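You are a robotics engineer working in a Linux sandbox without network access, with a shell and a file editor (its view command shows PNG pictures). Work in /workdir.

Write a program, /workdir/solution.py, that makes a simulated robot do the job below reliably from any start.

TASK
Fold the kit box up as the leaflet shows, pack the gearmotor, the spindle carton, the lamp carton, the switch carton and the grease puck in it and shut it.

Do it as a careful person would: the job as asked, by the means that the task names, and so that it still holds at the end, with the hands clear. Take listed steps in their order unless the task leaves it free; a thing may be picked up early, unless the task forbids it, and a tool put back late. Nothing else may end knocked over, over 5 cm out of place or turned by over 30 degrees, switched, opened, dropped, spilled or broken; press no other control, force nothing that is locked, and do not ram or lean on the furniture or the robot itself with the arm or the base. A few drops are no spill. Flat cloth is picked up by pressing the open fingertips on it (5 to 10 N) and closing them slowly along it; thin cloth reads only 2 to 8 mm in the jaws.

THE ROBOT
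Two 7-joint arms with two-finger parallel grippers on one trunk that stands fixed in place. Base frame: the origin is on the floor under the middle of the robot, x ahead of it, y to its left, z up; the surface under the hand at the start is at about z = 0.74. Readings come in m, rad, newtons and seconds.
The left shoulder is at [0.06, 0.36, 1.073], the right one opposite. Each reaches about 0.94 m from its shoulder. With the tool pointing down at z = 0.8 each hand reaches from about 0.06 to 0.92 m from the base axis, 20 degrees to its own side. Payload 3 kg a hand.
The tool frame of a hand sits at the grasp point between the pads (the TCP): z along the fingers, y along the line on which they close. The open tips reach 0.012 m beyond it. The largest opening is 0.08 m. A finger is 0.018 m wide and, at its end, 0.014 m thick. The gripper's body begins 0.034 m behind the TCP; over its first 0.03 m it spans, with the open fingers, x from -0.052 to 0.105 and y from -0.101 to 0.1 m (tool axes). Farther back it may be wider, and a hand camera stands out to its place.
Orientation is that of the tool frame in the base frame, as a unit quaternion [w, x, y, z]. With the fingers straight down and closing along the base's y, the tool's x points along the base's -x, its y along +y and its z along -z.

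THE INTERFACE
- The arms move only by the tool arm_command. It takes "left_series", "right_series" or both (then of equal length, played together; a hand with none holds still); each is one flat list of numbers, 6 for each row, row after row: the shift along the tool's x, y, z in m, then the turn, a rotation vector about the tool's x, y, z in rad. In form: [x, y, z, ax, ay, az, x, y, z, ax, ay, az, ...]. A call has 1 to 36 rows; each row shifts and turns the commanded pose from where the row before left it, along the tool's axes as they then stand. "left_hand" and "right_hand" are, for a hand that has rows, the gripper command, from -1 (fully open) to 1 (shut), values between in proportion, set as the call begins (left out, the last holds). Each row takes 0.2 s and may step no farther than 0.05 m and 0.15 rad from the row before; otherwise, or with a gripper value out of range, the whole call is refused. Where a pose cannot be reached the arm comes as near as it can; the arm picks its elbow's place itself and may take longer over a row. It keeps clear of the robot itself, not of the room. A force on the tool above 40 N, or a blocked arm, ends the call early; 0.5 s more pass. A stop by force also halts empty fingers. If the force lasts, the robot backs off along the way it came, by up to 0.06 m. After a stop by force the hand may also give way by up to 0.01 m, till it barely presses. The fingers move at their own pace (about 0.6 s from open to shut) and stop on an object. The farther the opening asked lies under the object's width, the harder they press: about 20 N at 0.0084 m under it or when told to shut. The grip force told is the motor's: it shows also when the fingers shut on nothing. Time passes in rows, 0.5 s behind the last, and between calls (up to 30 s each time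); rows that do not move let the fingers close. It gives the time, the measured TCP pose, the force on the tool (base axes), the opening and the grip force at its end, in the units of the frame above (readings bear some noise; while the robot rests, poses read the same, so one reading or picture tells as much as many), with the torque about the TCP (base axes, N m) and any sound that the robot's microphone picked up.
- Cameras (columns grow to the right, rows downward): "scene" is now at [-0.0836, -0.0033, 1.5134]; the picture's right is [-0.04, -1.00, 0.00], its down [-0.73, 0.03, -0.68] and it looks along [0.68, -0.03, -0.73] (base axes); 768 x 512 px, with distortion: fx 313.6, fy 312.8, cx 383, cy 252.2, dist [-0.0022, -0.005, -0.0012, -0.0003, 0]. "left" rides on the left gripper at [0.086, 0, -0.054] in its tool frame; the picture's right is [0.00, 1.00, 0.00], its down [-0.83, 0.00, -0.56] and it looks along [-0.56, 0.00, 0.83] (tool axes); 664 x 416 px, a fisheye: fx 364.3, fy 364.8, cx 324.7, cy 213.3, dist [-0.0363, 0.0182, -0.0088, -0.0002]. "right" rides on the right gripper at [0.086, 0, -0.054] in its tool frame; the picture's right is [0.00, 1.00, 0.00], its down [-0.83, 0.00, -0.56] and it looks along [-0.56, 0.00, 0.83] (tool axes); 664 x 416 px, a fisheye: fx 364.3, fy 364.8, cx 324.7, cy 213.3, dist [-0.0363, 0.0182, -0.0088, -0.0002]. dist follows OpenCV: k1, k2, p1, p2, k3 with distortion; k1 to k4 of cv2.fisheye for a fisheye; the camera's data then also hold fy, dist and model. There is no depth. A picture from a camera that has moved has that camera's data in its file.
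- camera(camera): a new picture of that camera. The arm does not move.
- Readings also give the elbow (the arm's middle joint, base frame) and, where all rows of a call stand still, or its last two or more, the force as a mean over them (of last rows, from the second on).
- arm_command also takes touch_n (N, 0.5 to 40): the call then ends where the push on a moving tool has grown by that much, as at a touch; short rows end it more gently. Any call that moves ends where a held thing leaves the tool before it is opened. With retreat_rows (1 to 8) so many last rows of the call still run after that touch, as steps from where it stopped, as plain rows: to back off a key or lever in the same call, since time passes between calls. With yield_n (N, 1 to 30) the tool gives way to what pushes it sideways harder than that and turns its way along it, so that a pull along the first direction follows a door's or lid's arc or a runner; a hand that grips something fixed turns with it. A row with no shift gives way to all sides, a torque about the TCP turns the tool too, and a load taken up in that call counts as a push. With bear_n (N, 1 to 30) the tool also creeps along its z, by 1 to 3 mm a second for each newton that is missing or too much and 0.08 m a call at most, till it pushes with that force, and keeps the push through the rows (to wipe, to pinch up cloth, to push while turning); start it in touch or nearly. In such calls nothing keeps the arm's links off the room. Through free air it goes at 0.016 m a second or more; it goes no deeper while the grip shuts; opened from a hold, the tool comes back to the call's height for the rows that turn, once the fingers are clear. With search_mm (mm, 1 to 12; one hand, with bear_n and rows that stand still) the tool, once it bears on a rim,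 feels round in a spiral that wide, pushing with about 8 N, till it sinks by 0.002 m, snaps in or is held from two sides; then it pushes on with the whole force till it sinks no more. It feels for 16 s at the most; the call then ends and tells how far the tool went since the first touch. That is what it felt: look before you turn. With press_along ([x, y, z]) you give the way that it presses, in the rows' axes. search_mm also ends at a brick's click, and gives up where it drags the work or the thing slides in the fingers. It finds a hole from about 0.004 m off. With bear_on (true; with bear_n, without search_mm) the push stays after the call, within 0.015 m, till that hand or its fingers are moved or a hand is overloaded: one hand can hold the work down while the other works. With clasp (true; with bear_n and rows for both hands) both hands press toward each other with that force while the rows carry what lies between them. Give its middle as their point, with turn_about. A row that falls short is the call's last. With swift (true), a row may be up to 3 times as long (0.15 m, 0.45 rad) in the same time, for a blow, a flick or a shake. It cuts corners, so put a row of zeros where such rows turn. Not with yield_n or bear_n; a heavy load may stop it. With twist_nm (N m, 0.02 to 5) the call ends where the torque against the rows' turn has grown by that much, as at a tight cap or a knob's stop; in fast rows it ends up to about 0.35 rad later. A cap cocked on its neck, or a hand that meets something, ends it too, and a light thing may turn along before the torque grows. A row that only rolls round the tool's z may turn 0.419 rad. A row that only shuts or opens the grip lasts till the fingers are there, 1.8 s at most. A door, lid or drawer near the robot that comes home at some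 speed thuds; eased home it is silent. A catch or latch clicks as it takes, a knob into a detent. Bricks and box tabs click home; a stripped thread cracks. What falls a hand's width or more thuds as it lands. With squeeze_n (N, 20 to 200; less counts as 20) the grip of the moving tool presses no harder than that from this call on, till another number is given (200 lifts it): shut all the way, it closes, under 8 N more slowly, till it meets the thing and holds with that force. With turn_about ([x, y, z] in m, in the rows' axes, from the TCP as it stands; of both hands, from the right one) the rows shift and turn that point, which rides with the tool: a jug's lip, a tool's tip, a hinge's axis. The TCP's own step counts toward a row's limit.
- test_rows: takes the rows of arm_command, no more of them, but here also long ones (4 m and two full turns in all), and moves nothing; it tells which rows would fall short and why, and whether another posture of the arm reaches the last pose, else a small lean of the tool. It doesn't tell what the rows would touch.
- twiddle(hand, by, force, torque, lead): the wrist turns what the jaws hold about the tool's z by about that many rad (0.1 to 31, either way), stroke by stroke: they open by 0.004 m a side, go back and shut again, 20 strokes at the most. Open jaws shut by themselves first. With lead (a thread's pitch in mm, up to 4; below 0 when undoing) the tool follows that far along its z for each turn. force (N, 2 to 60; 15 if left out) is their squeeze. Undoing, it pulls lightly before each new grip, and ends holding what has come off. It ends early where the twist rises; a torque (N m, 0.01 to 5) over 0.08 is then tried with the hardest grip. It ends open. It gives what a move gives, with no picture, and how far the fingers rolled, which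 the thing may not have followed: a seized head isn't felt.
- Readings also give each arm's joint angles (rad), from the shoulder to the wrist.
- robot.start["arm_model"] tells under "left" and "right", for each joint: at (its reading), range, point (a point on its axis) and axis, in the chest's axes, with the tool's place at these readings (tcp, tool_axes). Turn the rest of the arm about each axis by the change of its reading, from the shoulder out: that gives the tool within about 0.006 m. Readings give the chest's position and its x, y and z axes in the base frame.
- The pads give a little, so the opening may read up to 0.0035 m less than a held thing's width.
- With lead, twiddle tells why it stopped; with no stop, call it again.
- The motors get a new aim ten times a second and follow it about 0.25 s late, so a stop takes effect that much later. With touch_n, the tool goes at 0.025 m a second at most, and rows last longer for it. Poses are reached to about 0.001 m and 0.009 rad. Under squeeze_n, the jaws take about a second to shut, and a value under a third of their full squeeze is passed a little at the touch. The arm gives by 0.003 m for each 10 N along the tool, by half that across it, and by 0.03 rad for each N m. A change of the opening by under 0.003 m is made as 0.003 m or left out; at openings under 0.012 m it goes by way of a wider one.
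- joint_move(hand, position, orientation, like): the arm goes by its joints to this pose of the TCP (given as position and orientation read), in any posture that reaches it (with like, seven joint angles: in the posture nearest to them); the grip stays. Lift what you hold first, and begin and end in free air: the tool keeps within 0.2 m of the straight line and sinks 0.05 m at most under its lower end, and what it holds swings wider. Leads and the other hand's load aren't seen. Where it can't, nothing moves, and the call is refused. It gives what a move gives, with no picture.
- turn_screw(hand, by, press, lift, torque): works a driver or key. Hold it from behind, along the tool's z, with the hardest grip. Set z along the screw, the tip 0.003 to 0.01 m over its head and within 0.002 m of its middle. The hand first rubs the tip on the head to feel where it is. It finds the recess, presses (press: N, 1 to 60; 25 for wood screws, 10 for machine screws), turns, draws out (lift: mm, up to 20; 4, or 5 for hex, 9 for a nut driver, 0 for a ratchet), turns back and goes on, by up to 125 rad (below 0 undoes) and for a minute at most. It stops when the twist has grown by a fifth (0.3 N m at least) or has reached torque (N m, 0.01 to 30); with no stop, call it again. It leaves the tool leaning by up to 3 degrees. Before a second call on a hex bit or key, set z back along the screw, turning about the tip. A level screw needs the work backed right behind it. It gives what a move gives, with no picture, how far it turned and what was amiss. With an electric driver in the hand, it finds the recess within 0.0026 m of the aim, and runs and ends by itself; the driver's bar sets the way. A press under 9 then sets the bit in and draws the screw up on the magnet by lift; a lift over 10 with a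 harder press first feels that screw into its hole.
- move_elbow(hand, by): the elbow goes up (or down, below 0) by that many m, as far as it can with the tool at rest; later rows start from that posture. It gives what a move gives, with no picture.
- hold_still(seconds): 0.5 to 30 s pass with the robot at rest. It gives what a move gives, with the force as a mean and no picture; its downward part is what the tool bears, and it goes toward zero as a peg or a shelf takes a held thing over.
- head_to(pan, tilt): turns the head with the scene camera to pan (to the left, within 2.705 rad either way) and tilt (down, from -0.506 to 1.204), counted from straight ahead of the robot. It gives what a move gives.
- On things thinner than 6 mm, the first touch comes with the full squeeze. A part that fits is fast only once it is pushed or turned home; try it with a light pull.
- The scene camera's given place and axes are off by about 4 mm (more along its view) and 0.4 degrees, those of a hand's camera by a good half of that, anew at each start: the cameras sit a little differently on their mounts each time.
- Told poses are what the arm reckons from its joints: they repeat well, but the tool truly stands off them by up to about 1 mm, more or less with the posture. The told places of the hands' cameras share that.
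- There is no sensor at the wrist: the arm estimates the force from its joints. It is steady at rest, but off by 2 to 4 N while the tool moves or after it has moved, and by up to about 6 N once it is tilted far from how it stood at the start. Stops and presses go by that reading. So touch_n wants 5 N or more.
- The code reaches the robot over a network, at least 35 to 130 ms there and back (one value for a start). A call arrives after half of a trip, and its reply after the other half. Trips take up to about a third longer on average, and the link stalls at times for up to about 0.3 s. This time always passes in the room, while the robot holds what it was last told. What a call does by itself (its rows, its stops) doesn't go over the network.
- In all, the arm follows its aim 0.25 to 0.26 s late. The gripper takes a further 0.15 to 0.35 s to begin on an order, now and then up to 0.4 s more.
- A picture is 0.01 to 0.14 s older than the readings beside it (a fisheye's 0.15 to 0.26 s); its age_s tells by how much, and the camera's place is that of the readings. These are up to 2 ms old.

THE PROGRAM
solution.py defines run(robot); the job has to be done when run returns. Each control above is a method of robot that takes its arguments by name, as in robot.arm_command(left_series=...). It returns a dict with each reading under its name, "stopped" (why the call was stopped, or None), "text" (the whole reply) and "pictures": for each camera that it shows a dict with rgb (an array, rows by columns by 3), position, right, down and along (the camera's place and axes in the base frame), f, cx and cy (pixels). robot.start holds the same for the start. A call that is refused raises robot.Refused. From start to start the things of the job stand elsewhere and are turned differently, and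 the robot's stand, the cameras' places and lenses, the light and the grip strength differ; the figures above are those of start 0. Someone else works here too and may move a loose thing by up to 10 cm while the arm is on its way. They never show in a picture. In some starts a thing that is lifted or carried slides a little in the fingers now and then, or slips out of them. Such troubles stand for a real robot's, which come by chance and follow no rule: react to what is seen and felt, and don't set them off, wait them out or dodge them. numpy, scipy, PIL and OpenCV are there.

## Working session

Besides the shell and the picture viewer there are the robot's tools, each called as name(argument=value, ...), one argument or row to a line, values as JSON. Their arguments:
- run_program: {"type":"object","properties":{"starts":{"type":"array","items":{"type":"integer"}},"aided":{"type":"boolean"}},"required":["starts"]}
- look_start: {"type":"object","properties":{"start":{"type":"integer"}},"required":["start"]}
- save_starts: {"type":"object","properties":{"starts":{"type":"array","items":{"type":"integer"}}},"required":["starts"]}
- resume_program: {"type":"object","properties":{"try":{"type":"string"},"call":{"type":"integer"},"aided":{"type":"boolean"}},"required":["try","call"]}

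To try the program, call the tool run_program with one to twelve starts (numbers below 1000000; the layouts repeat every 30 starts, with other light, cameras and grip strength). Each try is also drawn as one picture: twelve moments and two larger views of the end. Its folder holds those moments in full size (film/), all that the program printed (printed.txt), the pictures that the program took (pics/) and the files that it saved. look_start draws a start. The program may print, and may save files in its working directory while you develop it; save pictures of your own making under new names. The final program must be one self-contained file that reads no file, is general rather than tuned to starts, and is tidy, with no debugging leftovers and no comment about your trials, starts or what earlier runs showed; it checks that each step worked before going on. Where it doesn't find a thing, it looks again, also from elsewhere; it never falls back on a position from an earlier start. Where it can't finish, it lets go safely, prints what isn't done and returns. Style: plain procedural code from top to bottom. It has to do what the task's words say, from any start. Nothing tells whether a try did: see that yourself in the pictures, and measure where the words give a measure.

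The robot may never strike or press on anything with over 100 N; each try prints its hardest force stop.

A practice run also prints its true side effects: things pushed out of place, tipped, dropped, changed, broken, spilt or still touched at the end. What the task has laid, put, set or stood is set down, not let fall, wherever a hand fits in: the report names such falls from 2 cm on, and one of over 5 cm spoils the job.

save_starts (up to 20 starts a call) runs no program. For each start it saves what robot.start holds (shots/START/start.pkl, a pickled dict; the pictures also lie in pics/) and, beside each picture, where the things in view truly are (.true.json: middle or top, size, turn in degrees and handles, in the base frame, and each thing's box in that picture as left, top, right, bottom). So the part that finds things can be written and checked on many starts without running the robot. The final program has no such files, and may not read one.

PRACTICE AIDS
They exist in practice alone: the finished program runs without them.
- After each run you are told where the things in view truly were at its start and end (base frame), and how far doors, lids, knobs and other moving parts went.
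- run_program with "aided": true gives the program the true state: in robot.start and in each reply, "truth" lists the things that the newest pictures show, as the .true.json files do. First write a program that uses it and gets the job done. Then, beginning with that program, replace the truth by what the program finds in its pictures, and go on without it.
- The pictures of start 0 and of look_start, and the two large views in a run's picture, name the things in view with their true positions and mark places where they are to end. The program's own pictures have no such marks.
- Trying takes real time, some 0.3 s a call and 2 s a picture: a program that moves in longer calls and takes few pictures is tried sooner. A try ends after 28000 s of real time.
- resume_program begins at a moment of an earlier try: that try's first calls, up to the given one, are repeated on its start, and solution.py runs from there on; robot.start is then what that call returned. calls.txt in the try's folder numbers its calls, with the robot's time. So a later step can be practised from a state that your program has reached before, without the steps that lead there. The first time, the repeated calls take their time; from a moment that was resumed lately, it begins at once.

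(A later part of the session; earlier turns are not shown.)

```bash
cd /workdir && cat src/5_fold.py
```

```text
# ---------------------------------------------------------------- folding

def holding(x, y, rotation, opening=0.0):
    """A way to pin the card to the table with the fingertips."""
    return dict(point=np.array([x, y, BOARD]), rotation=rotation, opening=opening,
                part=tip_corner(rotation, -UP, opening))


def hold_pose(hold, above, place=None):
    """The pose that far above the card. Below zero the arm's give turns depth into force."""
    return at(hold["point"] + above * UP, hold["rotation"], hold["part"], place)


def let_go(hand, hold):
    move({hand: [hold_pose(hold, 4), hold_pose(hold, 20)]}, step=10)


def fold_panel(name, pusher, hold, offset, lifting, pushing, to, dwell):
    """Fold a single panel: lift it by its edge, then push it far over, as it springs back by half.

    The other hand pins the card. The pusher meets the panel offset along its edge, with one
    rotation for lifting and another for pushing.
    """
    holder = HANDS[1 - HANDS.index(pusher)]
    _, hinge_point, direction, outline = PANELS[name]
    out = heading(direction)
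    hinge = out[:2] @ hinge_point
    length = max(np.array(outline) @ out[:2]) - hinge
    aside = offset * abs(np.cross(out, UP))
    corner = tip_corner(lifting, -UP - 0.3 * out)
    angle = state["angles"].get(name, 0.0)

    def finger(outward, height, rotation=lifting):
        return at(outward * out + aside + height * UP, rotation, corner)

    def beside(angle):
        return finger(hinge + length * cos(angle) + 6, max(2, length * sin(angle) - 10), pushing)

    openings = {pusher: 0, holder: hold["opening"]}
    if angle > 15:
        travel({pusher: beside(min(angle, 45)), holder: hold_pose(hold, 6)}, 100, openings)
        move({holder: hold_pose(hold, -11)}, step=3)
    else:
        edge = hinge + length
        travel({pusher: finger(edge + 4, 8), holder: hold_pose(hold, 6)}, 100, openings)
        move({pusher: finger(edge + 4, -2.5), holder: hold_pose(hold, -11)}, step=3)
        pinned, floor = where(holder, hold["part"]), where(pusher, corner)[2]
        move({pusher: finger(edge - 5.4, floor - 1.5)}, step=3)
        aim = floor - 1.5 - max(0, where(pusher, corner)[2] - floor - 0.4)
        move({pusher: finger(edge - 12, aim)}, step=3)
        caught = where(pusher, corner)
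        give = (where(holder, hold["part"]) - pinned) @ out
        bite = caught @ out - (edge - 12)
        hinge = caught @ out - length

        def lifted(angle):
            under = np.interp(angle, [0, 10], [0, 125 / length])
            return finger(hinge + (length - bite) * cos(angle) - under * sin(angle) - give * (1 - cos(angle)),
                          caught[2] + (aim - caught[2] + under) * cos(angle) + (length - 0.8 * bite) * sin(angle))

        angle = 21.3
        move({pusher: [lifted(a) for a in np.linspace(0, 45, 9)]}, step=4)
        back = [lifted(a) for a in np.linspace(45, angle, 4)[1:]]
        hinge -= give
        move({pusher: back + [finger(hinge + length * cos(angle) + 6, length * sin(angle) + 1), beside(angle)]}, step=6)

    first = min(angle, 45)
    lean = np.degrees(np.arcsin(-pushing[:, 2] @ out))

    def pushed(angle, lead, press):
        along, face = out * cos(angle) + UP * sin(angle), UP * cos(angle) - out * sin(angle)
        inset = out * sin(lean) + UP * cos(lean) if angle < 90 - lean else along
        point = hinge * out + aside + BOARD / 2 * (UP - face) + lead * face + (length - press) * along - 10 * inset
        upright = turn(np.cross(out, UP), np.interp(angle, [140, 175], [0, lean - 4]))
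        return at(np.maximum(point, [-np.inf, -np.inf, 2]), upright @ pushing, corner)

    move({pusher: [pushed(a, np.interp(a, [first, first + 15, 110, 150], [0, 2.5, 3, 2]),
                          np.interp(a, [first - 1, first + 3, 60, 90], [0, 3, 3, 0]))
                   for a in [*np.arange(first, to, 5), to]]}, step=5)
    wait(dwell)
    rest = 0.54 * to - 6
    away = finger(hinge + length * cos(rest) + 16, length * sin(rest) + 3, pushing)
    move({pusher: [pushed(a, -1, 0) for a in np.arange(to - 10, rest - 8, -10)] + [away]}, step=10)
    let_go(holder, hold)


def fold_far_side():
    fold_panel("far side", RIGHT, holding(-59, 15, tool(-30, -18, 9)), -15, tool(0, -3, -15), tool(20, 14, -15), 160, 3)


def fold_near_side():
    fold_panel("near side", LEFT, holding(52, -18, tool(180, 17, -15)), 18, tool(0, 3, 13), tool(0, -14, 13), 160, 3)


def fold_far_wing():
    fold_panel("far wing", LEFT, holding(-62, 235, tool(30, -18, -12)), 275, tool(0, -3, 15), tool(-20, 14, 17), 180, 2)


def fold_near_wing():
    fold_panel("near wing", RIGHT, holding(44, 277, tool(180, 17, 16)), 233, tool(0, 3, -13), tool(0, -14, -16), 180, 2)


def fold_flap():
    """Less far than the wings: its spring against the front wall is what keeps the lid shut."""
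    fold_panel("flap", LEFT, holding(0, 200, tool(90, 0, -8)), 0, tool(-90, 12, -3), tool(-90, 8, 16), 125, 0.5)


def sweep_ear(hand, side, end):
    """Push an ear round with a fingertip that stays low on it, where it cannot jam."""
    def pushing(angle, above=0):
        rotation = tool(0, side * np.interp(angle, [30, 90, 130], [9, 4, 0]), end * np.interp(angle, [45, 90], [4, 0]))
        height, wall = np.interp(angle, [15, 55], [12, 27]), np.interp(angle, [60, 150], [82, 72])
        along = np.array([-side * sin(angle), end * cos(angle), 0])
        face = np.array([-side * cos(angle), -end * sin(angle), 0])
        hinge = np.array([side * (96.5 + height * cos(wall) / sin(wall)), end * 98.2, height + above])
        girth = rotation @ (tip_corner(rotation, face) - TIP) @ face
        return at(hinge + np.interp(angle, [0, 90, 160], [36, 38, 32]) * along - (girth + 0.5) * face, rotation, TIP)

    travel({hand: pushing(-35)}, 90, {hand: 0})
    move({hand: [pushing(a) for a in range(-15, 166, 15)]}, step=8)
    move({hand: [pushing(a) for a in range(150, 69, -20)] + [pushing(70, 50)]}, step=15)


def nudge_side(hand, side):
    """Stand a side upright again after the work on its ears has spread it."""
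    rotation = tool(0)
    corner = tip_corner(rotation, np.array([-side, 0, -1.0]))
    poses = [at([side * x, -70, z], rotation, corner) for x, z in ((122, 38), (96, 38), (104, 38), (112, 38), (115, 70))]
    travel({hand: poses[0]}, 70, {hand: 0})
    move({hand: poses[1:]}, step=4)


def fold_ears(end):
    """Turn in the ears at the back (end 1) or the front (end -1), the other hand pinning the card."""
    hand, holder = HANDS if end > 0 else HANDS[::-1]
    hold = holding(0, -150 if end > 0 else 160, tool(0, 5), OPEN)
    travel({holder: hold_pose(hold, 6), hand: at([0, 190 * end, 100], tool(0))}, 90, {holder: OPEN})
    move({holder: hold_pose(hold, -9)}, step=4)
    for side in (1, -1):
        sweep_ear(hand, side, end)
        if end < 0:
            nudge_side(hand, side)
    let_go(holder, hold)


def raise_front_wall():
    """Lift the front panels by their edge with one finger, walk the other under it and raise them."""
    hold, opening = holding(0, 15, tool(0, 0, 10)), 20.0
    edge, length = -203.7, 102.2

    def finger(y, z, rotation, which=1, inset=0):
        corner = tip_corner(rotation, np.array([which, 1, -1.0]), opening) - [0, 0, inset]
        return at([which * (opening / 2 + FINGER), y, z], rotation, corner)

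    first = tool(92, 12, 2)
    corner = tip_corner(first, np.array([1, 1, -1.0]), opening)
    travel({RIGHT: finger(edge - 4, 8, first), LEFT: hold_pose(hold, 6)}, 100, {RIGHT: opening, LEFT: 0})
    move({RIGHT: finger(edge - 4, -2.5, first), LEFT: hold_pose(hold, -11)}, step=3)
    move({RIGHT: finger(edge + 7, where(RIGHT, corner)[2] - 2, first)}, step=3)
    hinge = where(RIGHT, corner)[1] + length

    def arc(angle, bite):
        return hinge - (length - bite) * cos(angle), 1 + (length - bite) * sin(angle)

    def raised(angle):
        rotation = tool(np.interp(angle, [13, 40], [84, 88]), np.interp(angle, [13, 40], [-20, -8]),
                        np.interp(angle, [15, 35], [0, -20]))
        return finger(*arc(angle, np.interp(angle, [13, 30], [5, 8])), rotation, -1, 16)

    move({RIGHT: [finger(*arc(a, 4.5), tool(np.interp(a, [0, 6], [92, 100]), np.interp(a, [2, 13], [12, -20]), 2))
                  for a in np.linspace(0, 13, 7)]}, step=4)
    move({RIGHT: finger(*arc(13, 4.5), tool(84, -20), -1, 16)}, step=4, spin=2.9)
    move({RIGHT: [raised(a) for a in range(15, 66, 5)]}, step=6)
    move({RIGHT: [finger(*arc(a, bite), tool(88, -8, -20), -1, 16)
                  for a, bite in ((55, 2), (45, 2), (35, 2), (26, 2), (24, -14))]}, step=10)
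    let_go(LEFT, hold)


def roll_front_wall():
    """Stand the front wall up and roll the inner wall over the ears, then pinch the two together."""
    hold, opening = holding(0, 165, tool(0, 5), OPEN), 44.0

    def standing(angle):
        along, face = np.array([0, -cos(angle), sin(angle)]), np.array([0, sin(angle), cos(angle)])
        reach = 102 * along - 10 * np.array([0, -sin(15), cos(15)]) if angle < 75 else 92 * along
        return at([0, -101.5, 1.5] + 1.5 * face + reach, tool(0, 0, -15), [0, opening / 2 + FINGER, 12])

    def rolling(angle):
        along, face = np.array([0, sin(angle), cos(angle)]), np.array([0, cos(angle), -sin(angle)])
        rotation = tool(0, 0, -np.interp(angle, [70, 125], [15, 6]))
        crease = np.array([0, -101.5 + 6.9 * sin(angle / 2), 49.6 + 6.9 * cos(angle / 2)])
        point = crease + np.interp(angle, [0, 50, 100], [38, 33, 27]) * along + 2 * face
        return at(point - abs(FINGER / 2 * rotation[:, 1] @ face) * face, rotation, [0, (opening + FINGER) / 2, 12])

    travel({LEFT: hold_pose(hold, 6), RIGHT: standing(18)}, 110, {LEFT: OPEN, RIGHT: opening})
    move({LEFT: hold_pose(hold, -9)}, step=4)
    move({RIGHT: [standing(a) for a in range(25, 91, 5)]}, step=10)
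    move({RIGHT: [rolling(a) for a in range(10, 121, 10)]}, step=6)
    move({RIGHT: astride_wall(-98, 23)}, step=1.5, retries=5)
    move({RIGHT: astride_wall(-92, 23)}, {RIGHT: 26})
    state["heard"] = ""
    for _ in range(3):
        if state["heard"].count("click") < 2:
            lock_front_wall(hold)
    if "click" not in state["heard"]:
        move({RIGHT: astride_wall(-105, 23)}, {RIGHT: OPEN})
        raise Unfinished("the inner wall's tabs did not click into their slots")
    move({RIGHT: astride_wall(-97.5, 23)}, {RIGHT: 30})
    move({RIGHT: shifted(state["aim"][RIGHT], 80 * UP), LEFT: hold_pose(hold, 80)}, step=15)
    state["angles"] = bent("inner wall", 90)


def astride_wall(y, z):
    return at([0, y, z], tool(0))


def lock_front_wall(hold):
    """Pinch the double wall shut and press it down until its tabs click into their slots.

    The tabs rub on the base, so the arm helps the grip by pulling against the hand that pins the card.
    Under an eased grip the outer pad slides while the inner one takes its wall down; the palm does the rest.
    """
    move({RIGHT: astride_wall(-94, 23), LEFT: hold_pose(hold, -9)}, {RIGHT: 0}, step=4)
    for y in range(-96, -115, -2):
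        if reading(RIGHT, "width") < 0.0105:
            break
        move({RIGHT: astride_wall(y, 23)})
    move({RIGHT: astride_wall(-97.5, 23), LEFT: hold_pose(hold, 4)}, step=4)
    if reading(RIGHT, "width") > 0.012:
        return
    move({RIGHT: astride_wall(-97.5, 20)}, step=1.5, squeeze_n=20)
    move({RIGHT: [astride_wall(-97.5, 10)] * 3 + [astride_wall(-97.5, 13)]}, step=1.5, retries=1)
    move({RIGHT: astride_wall(-97.5, 13)}, {RIGHT: 30})
    move({RIGHT: [astride_wall(-97.5, 6)] * 2 + [astride_wall(-97.5, 23)]}, step=2, squeeze_n=200)


def on_lid(wall, lid, along, outside=0.0):
    """A point along the lid and outside its middle plane, for given angles of back wall and lid."""
    slope = wall + lid
    return np.array([0, 101.5 + 48 * cos(wall) + along * cos(slope) + outside * sin(slope),
                     1.5 + 48 * sin(wall) + along * sin(slope) - outside * cos(slope)])


# slope of the lid, where along it the finger pushes, lean of the finger
LID_RISE = [(12, 183, 55), (20, 181, 70), (30, 175, 80), (40, 165, 84), (50, 150, 86), (60, 130, 86),
            (66, 112, 86), (72, 90, 86), (80, 72, 82), (90, 65, 74), (100, 65, 66)]


def under_lid(slope, along, lean, gap=0.0):
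    """The finger under the lid. It slides toward the hinge, so that the back wall rises first."""
    rotation = tool(90, 0, lean)
    wall = min(90, slope - np.interp(slope, [0, 30, 100], [0, 10, 15]))
    if slope < 90 - lean:
        point = on_lid(wall, slope - wall, 194 + gap * cos(slope + lean), 1 + gap) + rotation @ TIP
    else:
        point = on_lid(wall, slope - wall, along, 1.5 + gap)
    return at(point, rotation, [9, 0, 12])


def raise_back_wall():
    """Lift the lid by its flap, get a finger under it and stand the back wall up to crease it."""
    hold = holding(0, -45, tool(90, 0, 4))

    def on_flap(slope, off=0):
        flap, lid = slope + np.interp(slope, [0, 30], [70, 62]), min(0.4 * slope, 12)
        return at(on_lid(slope - lid, lid, 193) + (27 + off) * np.array([0, cos(flap), sin(flap)]), tool(0, 0, 90 - flap))

    travel({LEFT: on_flap(0, 30), RIGHT: hold_pose(hold, 6)}, 110, {LEFT: 36, RIGHT: 0})
    move({LEFT: on_flap(0), RIGHT: hold_pose(hold, -9)}, step=4)
    move({LEFT: on_flap(0)}, {LEFT: 0})
    move({LEFT: [on_flap(a) for a in (*range(5, 61, 5), 50, 40, 30, 20, 14)]}, step=20)
    move({LEFT: [on_flap(14)] * 3 + [on_flap(14, 45)]}, {LEFT: 44}, step=20)
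    travel({LEFT: shifted(under_lid(7.5, 183, 45), 55 * heading(state["box"][2] + 90))}, 130, {LEFT: 0})
    move({LEFT: [under_lid(*stage) for stage in [(7.5, 183, 45)] + LID_RISE]}, step=12)
    move({LEFT: [under_lid(*stage) for stage in LID_RISE[-2:2:-1] + [(35, 175, 80), (35, 215, 80, 15)]]}, step=25)
    move({RIGHT: hold_pose(hold, 80)}, step=20)


def shut_lid():
    """Swing the lid over, steer its flap inside the front wall and press the lid down."""
    stop, steering, corner = tool(90, 0, -22), tool(90, 0, -8), [-9, 0, 12]

    def astride(slope, yaw=0, y=104, above=0):
        """One finger on the lid and, once the hand is open, the other behind the back wall."""
        z = 49.5 + (1.5 + (101.5 - y + OPEN * cos(30)) * sin(slope)) / cos(slope) + above
        return at([0, y - OPEN / 2 * cos(30), z - OPEN / 2 * sin(30)], tool(yaw, 0, 30), TIP)

    def shoehorn(y, z):
        return at([0, y, z], steering, corner)

    behind = shifted(under_lid(14, 183, 58), 55 * heading(state["box"][2] + 90))
    travel({LEFT: behind, RIGHT: at([0, -112, 24], stop, corner)}, 210, {LEFT: 0, RIGHT: OPEN})
    move({RIGHT: at([0, -103, 24], stop, corner)}, step=5)
    move({LEFT: [under_lid(*stage) for stage in [(14, 183, 58)] + LID_RISE[1:]]}, step=15)
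    over = [under_lid(a, np.interp(a, [100, 135], [65, 56]), np.interp(a, [100, 135], [66, 34])) for a in range(105, 136, 5)]
    move({LEFT: over + [astride(38, yaw, 106) for yaw in (90, 45, 0)]}, step=8)
    move({LEFT: astride(38, 0, 106)}, {LEFT: OPEN})
    move({RIGHT: [at([0, -170, 30], stop, corner), shoehorn(-170, 72)]}, step=20)
    move({LEFT: [astride(28, 0, 107), astride(24, 0, 106), astride(20)]}, step=6)
    move({RIGHT: [shoehorn(-135, 72), shoehorn(-86, 70)]}, step=6)
    move({LEFT: [astride(14), astride(8), astride(2)], RIGHT: [shoehorn(y, 54.5) for y in (-86, -86, -88)]}, step=3)
    move({LEFT: astride(3), RIGHT: [shoehorn(-100, 56), shoehorn(-115, 70)]}, step=4)
    move({LEFT: [astride(3, 0, 108, 4), astride(3, 0, 110, 70), astride(3, 0, 160, 130)]}, step=15)
    flat = tool(90, 0, -5)
    pressing = [at([0, -75, z], flat, tip_corner(flat, -UP, OPEN)) for z in (85, 60, 48, 60, 160)]
    move({RIGHT: pressing[:3]}, step=5)
    move({RIGHT: pressing[3:]}, step=20)
```

```bash
cd /workdir && cat src/6_run.py src/dev.py x2.py mk.sh lg.sh
```

```text
# ---------------------------------------------------------------- the job

def find_things():
    """Survey the table from high up, and settle which hand is to work at the lid's end."""
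    state["reply"] = state["robot"].head_to(pan=0.0, tilt=0.85)
    rest_at({hand: parked(hand) for hand in HANDS}, 300)
    for _ in range(2):
        scene = lay_out(take_picture("scene"))
        find_table(scene)
        state["box"] = search_box(scene, range(-180, 180, 3))
        if cos(state["box"][2]) > 0:
            break
        state["mirror"] = state["mirror"] * [1, -1, 1]
        state["aim"] = {hand: measured(hand) for hand in HANDS}
    find_fixtures(scene)
    fit_box([scene])
    pictures = [scene] + [lay_out(take_picture(hand)) for hand in HANDS]
    if fit_box(pictures, reaches=(16, 8, 4, 3), calibrate=True) < 0.5:
        raise Unfinished("the flat box is not to be seen")
    find_table(lay_out(scene))
    find_fixtures(scene)
    survey_parts(PARTS)


def choose_stations():
    """Where to fold the box, squared up: one place for the front end, one for all the rest.

    The near edges lie either well on the table or well past its edge, and the hands need room
    before the leaflet. Close to the robot, the front end must be clear of the right shoulder.
    """
    gaps = distance_to(state["fixtures"])
    far = np.array([[x, y, 0] for x, ys in ((194, (-120, -80)), (181, (-50, 10)), (165, (50, 100, 160)), (140, (200, 250)),
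                                            (183, (300, 370))) for y in ys])
    options = []
    for x in [state["edge"] + 110, *np.arange(state["edge"] + 170, 608, 5)]:
        room = value_at(gaps, far + [x, -110, 0]).min()
        options.append((abs(x - 565) + 120 * (x < state["edge"] + 170) + 30 * max(0, 12 - room), x))
    x = min(options)[1]
    return np.array([x, -110.0, 0.0]), np.array([x, -110 + 1.4 * max(0, 560 - x), 0.0])


def drag_way(goal):
    """Places through which the card is slid: first squared up and to the right depth, then sideways."""
    start = state["box"]
    pivot = np.array([0, 75, 0])
    squared = np.array([goal[0], (frame_of(start)[1] @ pivot)[1] + start[1] - pivot[1], goal[2]])
    return [a + (b - a) * share for a, b in ((start, squared), (squared, goal)) for share in np.linspace(0, 1, 7)[1:]]


def inspect(expected=None):
    """Stand back and measure the box's place and the hinges that were worked on. Gives the pictures.

    Packed parts go along with the box; a part that shows well outside it at a new place is noted there.
    """
    before, packed = state["box"], list(filter(is_packed, PARTS))
    for yaw, least in ((None, 0.55), (0, 0.35)):
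        rest_at({hand: watching(hand, yaw) for hand in HANDS}, 235)
        pictures = [lay_out(take_picture(camera)) for camera in ("scene",) + HANDS]
        if measure_box(pictures, expected or {}) > least:
            break
    else:
        raise Unfinished("the box is not to be seen in the shape that it should have")
    for name in PARTS:
        place, size = state["items"][name]
        if name in packed:
            spin = state["box"][2] - before[2]
            place = state["box"] + turn(UP, spin) @ (place - before)
        if not find_part(name, pictures[0]) or np.linalg.norm((state["items"][name][0] - place)[:2]) < 25 \
                or name in packed and in_box([state["items"][name][0] * [1, 1, 0]], 115):
            state["items"][name] = place, size
    return pictures


def cage(side, place, off=0.0):
    """Fingertips just over the table, in the notch beside the lid and in the opposite front corner."""
    points = {LEFT: [side * (120.5 + 16 * off), 166 + 7 * off, 0.6], RIGHT: [-side * (93 + 9 * off), -171.7 - 9 * off, 0.6]}
    rotations = {hand: tool(0, -10 * np.sign(point[0])) for hand, point in points.items()}
    return {hand: at(points[hand], rotation, tip_corner(rotation, -UP), place) for hand, rotation in rotations.items()}


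def slide_flat_card(way):
    """Push the card along by its edges, as far as the hands can follow it. Gives the place it got to."""
    level, points = fixture_heights(), hand_points(0)[18:]

    def within_reach(side):
        places = []
        for place in [state["box"]] + way:
            if not all(reachable(hand, pose) and reachable(hand, shifted(pose, 60 * UP))
                       and headroom(pose, points, level) > 0 for hand, pose in cage(side, place, 1).items()):
                break
            places.append(place)
        return places, side

    places, side = max(within_reach(-1), within_reach(1), key=lambda option: len(option[0]))
    if not places:
        raise Unfinished("the flat box is out of reach")
    outside = cage(side, places[0], 1)
    travel({hand: shifted(pose, 10 * UP) for hand, pose in outside.items()}, 150, {hand: 0 for hand in HANDS})
    move({hand: [pose, cage(side, places[0])[hand]] for hand, pose in outside.items()}, step=4)
    if move({hand: [cage(side, place)[hand] for place in places] for hand in HANDS}, step=10, spin=3, retries=6):
        move(cage(side, places[-1], 0.5), step=6)
    move({hand: shifted(state["aim"][hand], 20 * UP) for hand in HANDS}, step=6)
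    return places[-1]


def slide_by_side(way):
    """Slide the box along by its standing near side."""
    grips = [at([-97.5, 0, 32], tool(90), place=place) for place in [state["box"]] + way]
    travel({RIGHT: grips[0], LEFT: parked(LEFT)}, 200, {RIGHT: 44})
    move({RIGHT: grips[0]}, {RIGHT: 0})
    move({RIGHT: grips[1:]}, step=10, spin=3)
    move({RIGHT: grips[-1]}, {RIGHT: 44})
    return way[-1]


def bring_to(station, slack=1.0):
    """Slide the box to a station, unless it is there."""
    for _ in range(4):
        if (abs(state["box"] - station) < slack * np.array([5, 10, 2.5])).all():
            return
        way = drag_way(station)
        clear(work_room(way, [station]))
        slide = slide_by_side if state["angles"].get("near side", 0) > 60 else slide_flat_card
        state["box"], state["station"] = slide(way), station
        inspect()
        slack += 0.5
    raise Unfinished("the box could not be slid to where the hands can work on it")


def calibrate():
    """Refine the cameras' mounts on the flat card, seen from two sides by each hand."""
    pictures = []
    for yaw in (0, None):
        rest_at({hand: watching(hand, yaw) for hand in HANDS}, 235)
        pictures += [lay_out(take_picture(hand)) for hand in HANDS]
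    fit_box(pictures + [lay_out(take_picture("scene"))], calibrate=True)


def fold(station, step, expected, least):
    """Do a step that should leave hinges at the expected angles, until they rest at the least or more."""
    for _ in range(3):
        if state["angles"].get("near side", 0) > 60:
            bring_to(station, 2)
        clear(work_room([], [station]))
        step()
        inspect(expected)
        if all(state["angles"][name] >= angle for name, angle in least.items()):
            return
    raise Unfinished(f"the {' and the '.join(least)} would not stay folded")


def fold_box():
    main, front = choose_stations()
    state["station"] = main
    clear(work_room(drag_way(main), [main, front]))
    bring_to(main)
    calibrate()
    fold(main, fold_far_side, {"far side": 84, "far front ear": -12, "far back ear": -12}, {"far side": 76})
    fold(main, fold_near_side, {"near side": 83, "near front ear": -10, "near back ear": -10}, {"near side": 76})
    fold(main, lambda: fold_ears(1), {"far side": 76, "near side": 74, "far back ear": 87, "near back ear": 87},
         {"far back ear": 70, "near back ear": 70})
    fold(front, lambda: fold_ears(-1), {"far side": 84, "near side": 83, "far front ear": 87, "near front ear": 87},
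         {"far side": 78, "near side": 78, "far front ear": 68, "near front ear": 68})
    fold(front, raise_front_wall, {"front wall": 22}, {"front wall": 12})
    fold(front, roll_front_wall, {"far side": 89, "near side": 89}, {})
    fold(main, fold_far_wing, {"far wing": 97}, {"far wing": 88})
    fold(main, fold_near_wing, {"near wing": 96}, {"near wing": 88})
    fold(main, fold_flap, {"flap": 63}, {"flap": 50})
    fold(main, raise_back_wall, {"back wall": 26, "lid": 1}, {"back wall": 10})
    bring_to(main, 4)


def pack_box():
    """Put the parts in one by one, looking over the box after each; one that lies awkwardly is first set down nearer."""
    for _ in range(4 * len(PARTS)):
        name = next((name for name in PARTS if not is_packed(name)), None)
        if name is None:
            return
        if pick_up(name)["upright"]:
            set_down(name, spot_in_box(name))
            inspect()
        else:
            move_aside(name, work_room([], [state["box"]]))
    raise Unfinished(f"the {name} does not stay in the box")


def shut_box():
    """Shut the lid until it stays down and none of the parts shows any more."""
    for _ in range(3):
        shut_lid()
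        state["angles"] = {**state["angles"], "flap": 86}
        pictures = inspect({"back wall": 88, "lid": 93})
        showing = [name for name in PARTS if any(find_part(name, picture) for picture in pictures)]
        if state["angles"]["back wall"] + state["angles"]["lid"] > 174 and not any(map(is_packed, showing)):
            break
    else:
        raise Unfinished("the lid does not stay shut")
    if showing:
        raise Unfinished(f"the {showing[0]} lies outside the box")


def withdraw():
    """Put back a part that is still held, open the hands and raise them clear."""
    if "grip" in state:
        set_down(state["grip"]["name"], state["grip"]["pose"])
    move(dict(state["aim"]), {hand: min(OPEN, reading(hand, "width") * 1000 + 20) for hand in HANDS})
    rest_at({hand: parked(hand) for hand in HANDS}, 300)


def run(robot):
    begin(robot)
    steps = [("finding the box and the parts", find_things), ("folding the box", fold_box),
             ("packing the parts", pack_box), ("shutting the box", shut_box)]
    try:
        while steps:
            steps[0][1]()
            steps.pop(0)
        print("The box is folded, packed and shut.")
    except (Unfinished, robot.Refused) as reason:
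        print(f"Stopped: {reason}. Not done: {', '.join(name for name, _ in steps)}.")
    finally:
        withdraw()


# ================================================================ development wrapper
import json, pickle, sys, time
from PIL import Image
np.set_printoptions(precision=2, suppress=True, linewidth=200)
D = dict(n=0, T={}, dry=False, tag='', last={}, look=0)
LOG = open('log.txt', 'w'); JL = open('joints.txt', 'w')
def log(*a): print(*a, file=LOG, flush=True)
def tagnow():
    f = sys._getframe(2); skip = ('move', 'travel', 'wait', 'take_picture', 'rest_at', 'call', '<lambda>', '<listcomp>', '<dictcomp>', 'straighten_arm', 'fly')
    while f.f_back and f.f_code.co_name in skip: f = f.f_back
    return f"{f.f_code.co_name}:{f.f_lineno}"
def true_box():
    b = D['T']['kit box']; m = state['mirror'][1]
    return np.array([b['centre'][0]*1000, b['centre'][1]*1000*m, b['yaw'] if m > 0 else wrap(180-b['yaw'])])
def true_angles():
    A = {}
    for n, t in D['T'].items():
        if 'now' in t:
            a, b = ('near', 'far') if state['mirror'][1] > 0 else ('far', 'near')
            k = n[8:].replace('left', a).replace('right', b).replace('lid ', '')
            A[k] = t['now']
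    return A
def short(n): return ''.join(w[0] for w in n.split()) if ' ' in n else n
def true_item(name):
    t = D['T'][name]; m = state['mirror'][1]
    return np.array([t['centre'][0]*1000, t['centre'][1]*1000*m, t['yaw']*m])
class Proxy:
    def __init__(s, robot):
        s.robot = robot; s.start = robot.start; s.Refused = robot.Refused; s.note(robot.start)
    def note(s, r):
        for t in r.get('truth') or []: D['T'][t['name']] = t
    def __getattr__(s, name):
        def call(**k):
            D['tag'] = tag = tagnow()
            try: r = getattr(s.robot, name)(**k)
            except s.Refused as e:
                log(f"[{D['n']}] {tag} {name} REFUSED {e}"); raise
            D['n'] += 1; s.note(r); n = D['n']
            if name == 'camera':
                p = r['pictures'][k['camera']]
                if not D['dry']:
                    Image.fromarray(p['rgb']).save(f'p{n}.png')
                    pickle.dump(dict(pic={a: b for a, b in p.items() if a != 'rgb'}, truth=r.get('truth'), known=dict(D['T']), camera=k['camera'], tag=tag, look=D['look'],
                                     state={a: b for a, b in state.items() if a not in ('robot', 'heard', 'reply')}, reply={a: b for a, b in state['reply'].items() if a not in ('pictures', 'truth')}), open(f'p{n}.pkl', 'wb'))
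                if r.get('truth'):
                    A = true_angles(); ch = {a: v for a, v in A.items() if abs(v-D['last'].get(a, 0)) >= 1.5}; D['last'].update(ch)
                    if ch: log(f"[{n}] pic {k['camera']} TRUE", ' '.join(f'{short(a)}={v:.0f}' for a, v in ch.items()))
            elif 'left_position' in r:
                print(json.dumps([n, tag, list(r['left_joint angles']), list(r['right_joint angles']), 'other arm' in r['text'], r['left_width'], r['right_width']], default=lambda a: a.tolist()), file=JL, flush=True)
                old = state['reply']; state['reply'] = r; t = f"[{n}] {tag} {'' if name == 'arm_command' else name} t={r['time']:.0f}"
                for h in HANDS:
                    if arm(h)+'_series' in k or k.get('hand') == arm(h):
                        p = where(h) if 'box' in state else measured(h)[0]
                        t += f" {h[0]}:{np.round(p, 1)} F{np.round(np.array(reading(h, 'ft_force'))*state['mirror']).astype(int)} w{reading(h, 'width')*1e3:.1f}"
                        if abs(reading(h, 'gripper_force')) > 2 and reading(h, 'width') > 0.002: t += f" g{reading(h, 'gripper_force'):.0f}"
                        if name == 'joint_move': t += f" q{np.round(reading(h, 'joint angles'), 2)} from {np.round(old[arm(h)+'_joint angles'], 2)}"
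                state['reply'] = old
                if r['stopped']: t += ' STOP '+str(r['stopped'])[:100]
                log(t, ' '.join(l for l in r['text'].split('\n') if not l.startswith(('time', 'left_', 'right_', 'chest', 'head', 'left joints', 'right joints', 'truth', 'pictures', 'stop')))[:200])
            return r
        return call

real_run = run
def watch():
    """log vision against truth"""
    global find_part, measure_box, is_in_place, inspect
    FP, MB, IP = find_part, measure_box, is_in_place
    def fp(name, picture):
        ok = FP(name, picture); t = f"PART {name[:6]} {picture['camera']} {ok} miss {state['miss']:.1f}"
        if ok:
            t += f" {state['items'][name][0].round(1)}" + ('' if state['items'][name][1] == PARTS[name][0] else ' TIPPED')
            if name in D['T']:
                d = state['items'][name][0]-true_item(name); d[2] = 0 if 'puck' in name else wrap(d[2], 90 if 'spindle' in name else 180)
                t += f" err {d.round(1)}" + (' BIG' if np.hypot(*d[:2]) > 9 else '')
        if sys._getframe(1).f_code.co_name != 'inspect' or 'BIG' in t or 'TIPPED' in t: log(t)
< truncated lines 300-309 >
...art, measure_box, is_in_place = fp, mb, ip
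def resume(robot, blob):
    import base64, zlib
    robot = Proxy(robot); begin(robot); d = pickle.loads(zlib.decompress(base64.b64decode(blob)))
    state.update(d['state']); D['T'] = {**d['known'], **D['T']}; D['last'] = true_angles()
    state['aim'] = {h: measured(h) for h in HANDS}
def peek(cam='scene'):
    take_picture(cam); log('   box', true_box(), {short(a): round(v) for a, v in true_angles().items() if abs(v) > 3})
def run(robot):
    watch(); real_run(Proxy(robot))
#!/bin/sh
cat src/[0-9]_*.py src/dev.py "$@" > solution.py
#!/bin/bash
# lg.sh RUN PATTERN
grep -E "${2:-.}" /workdir/runs/$1/log.txt | sed -E 's/ t=[0-9.]+//; s/\[ +/[/g; s/ +\]/]/g; s/  +/ /g; s/ w0.0//g; s/\. / /g; s/\.\]/]/g' | cut -c1-${3:-170}
```

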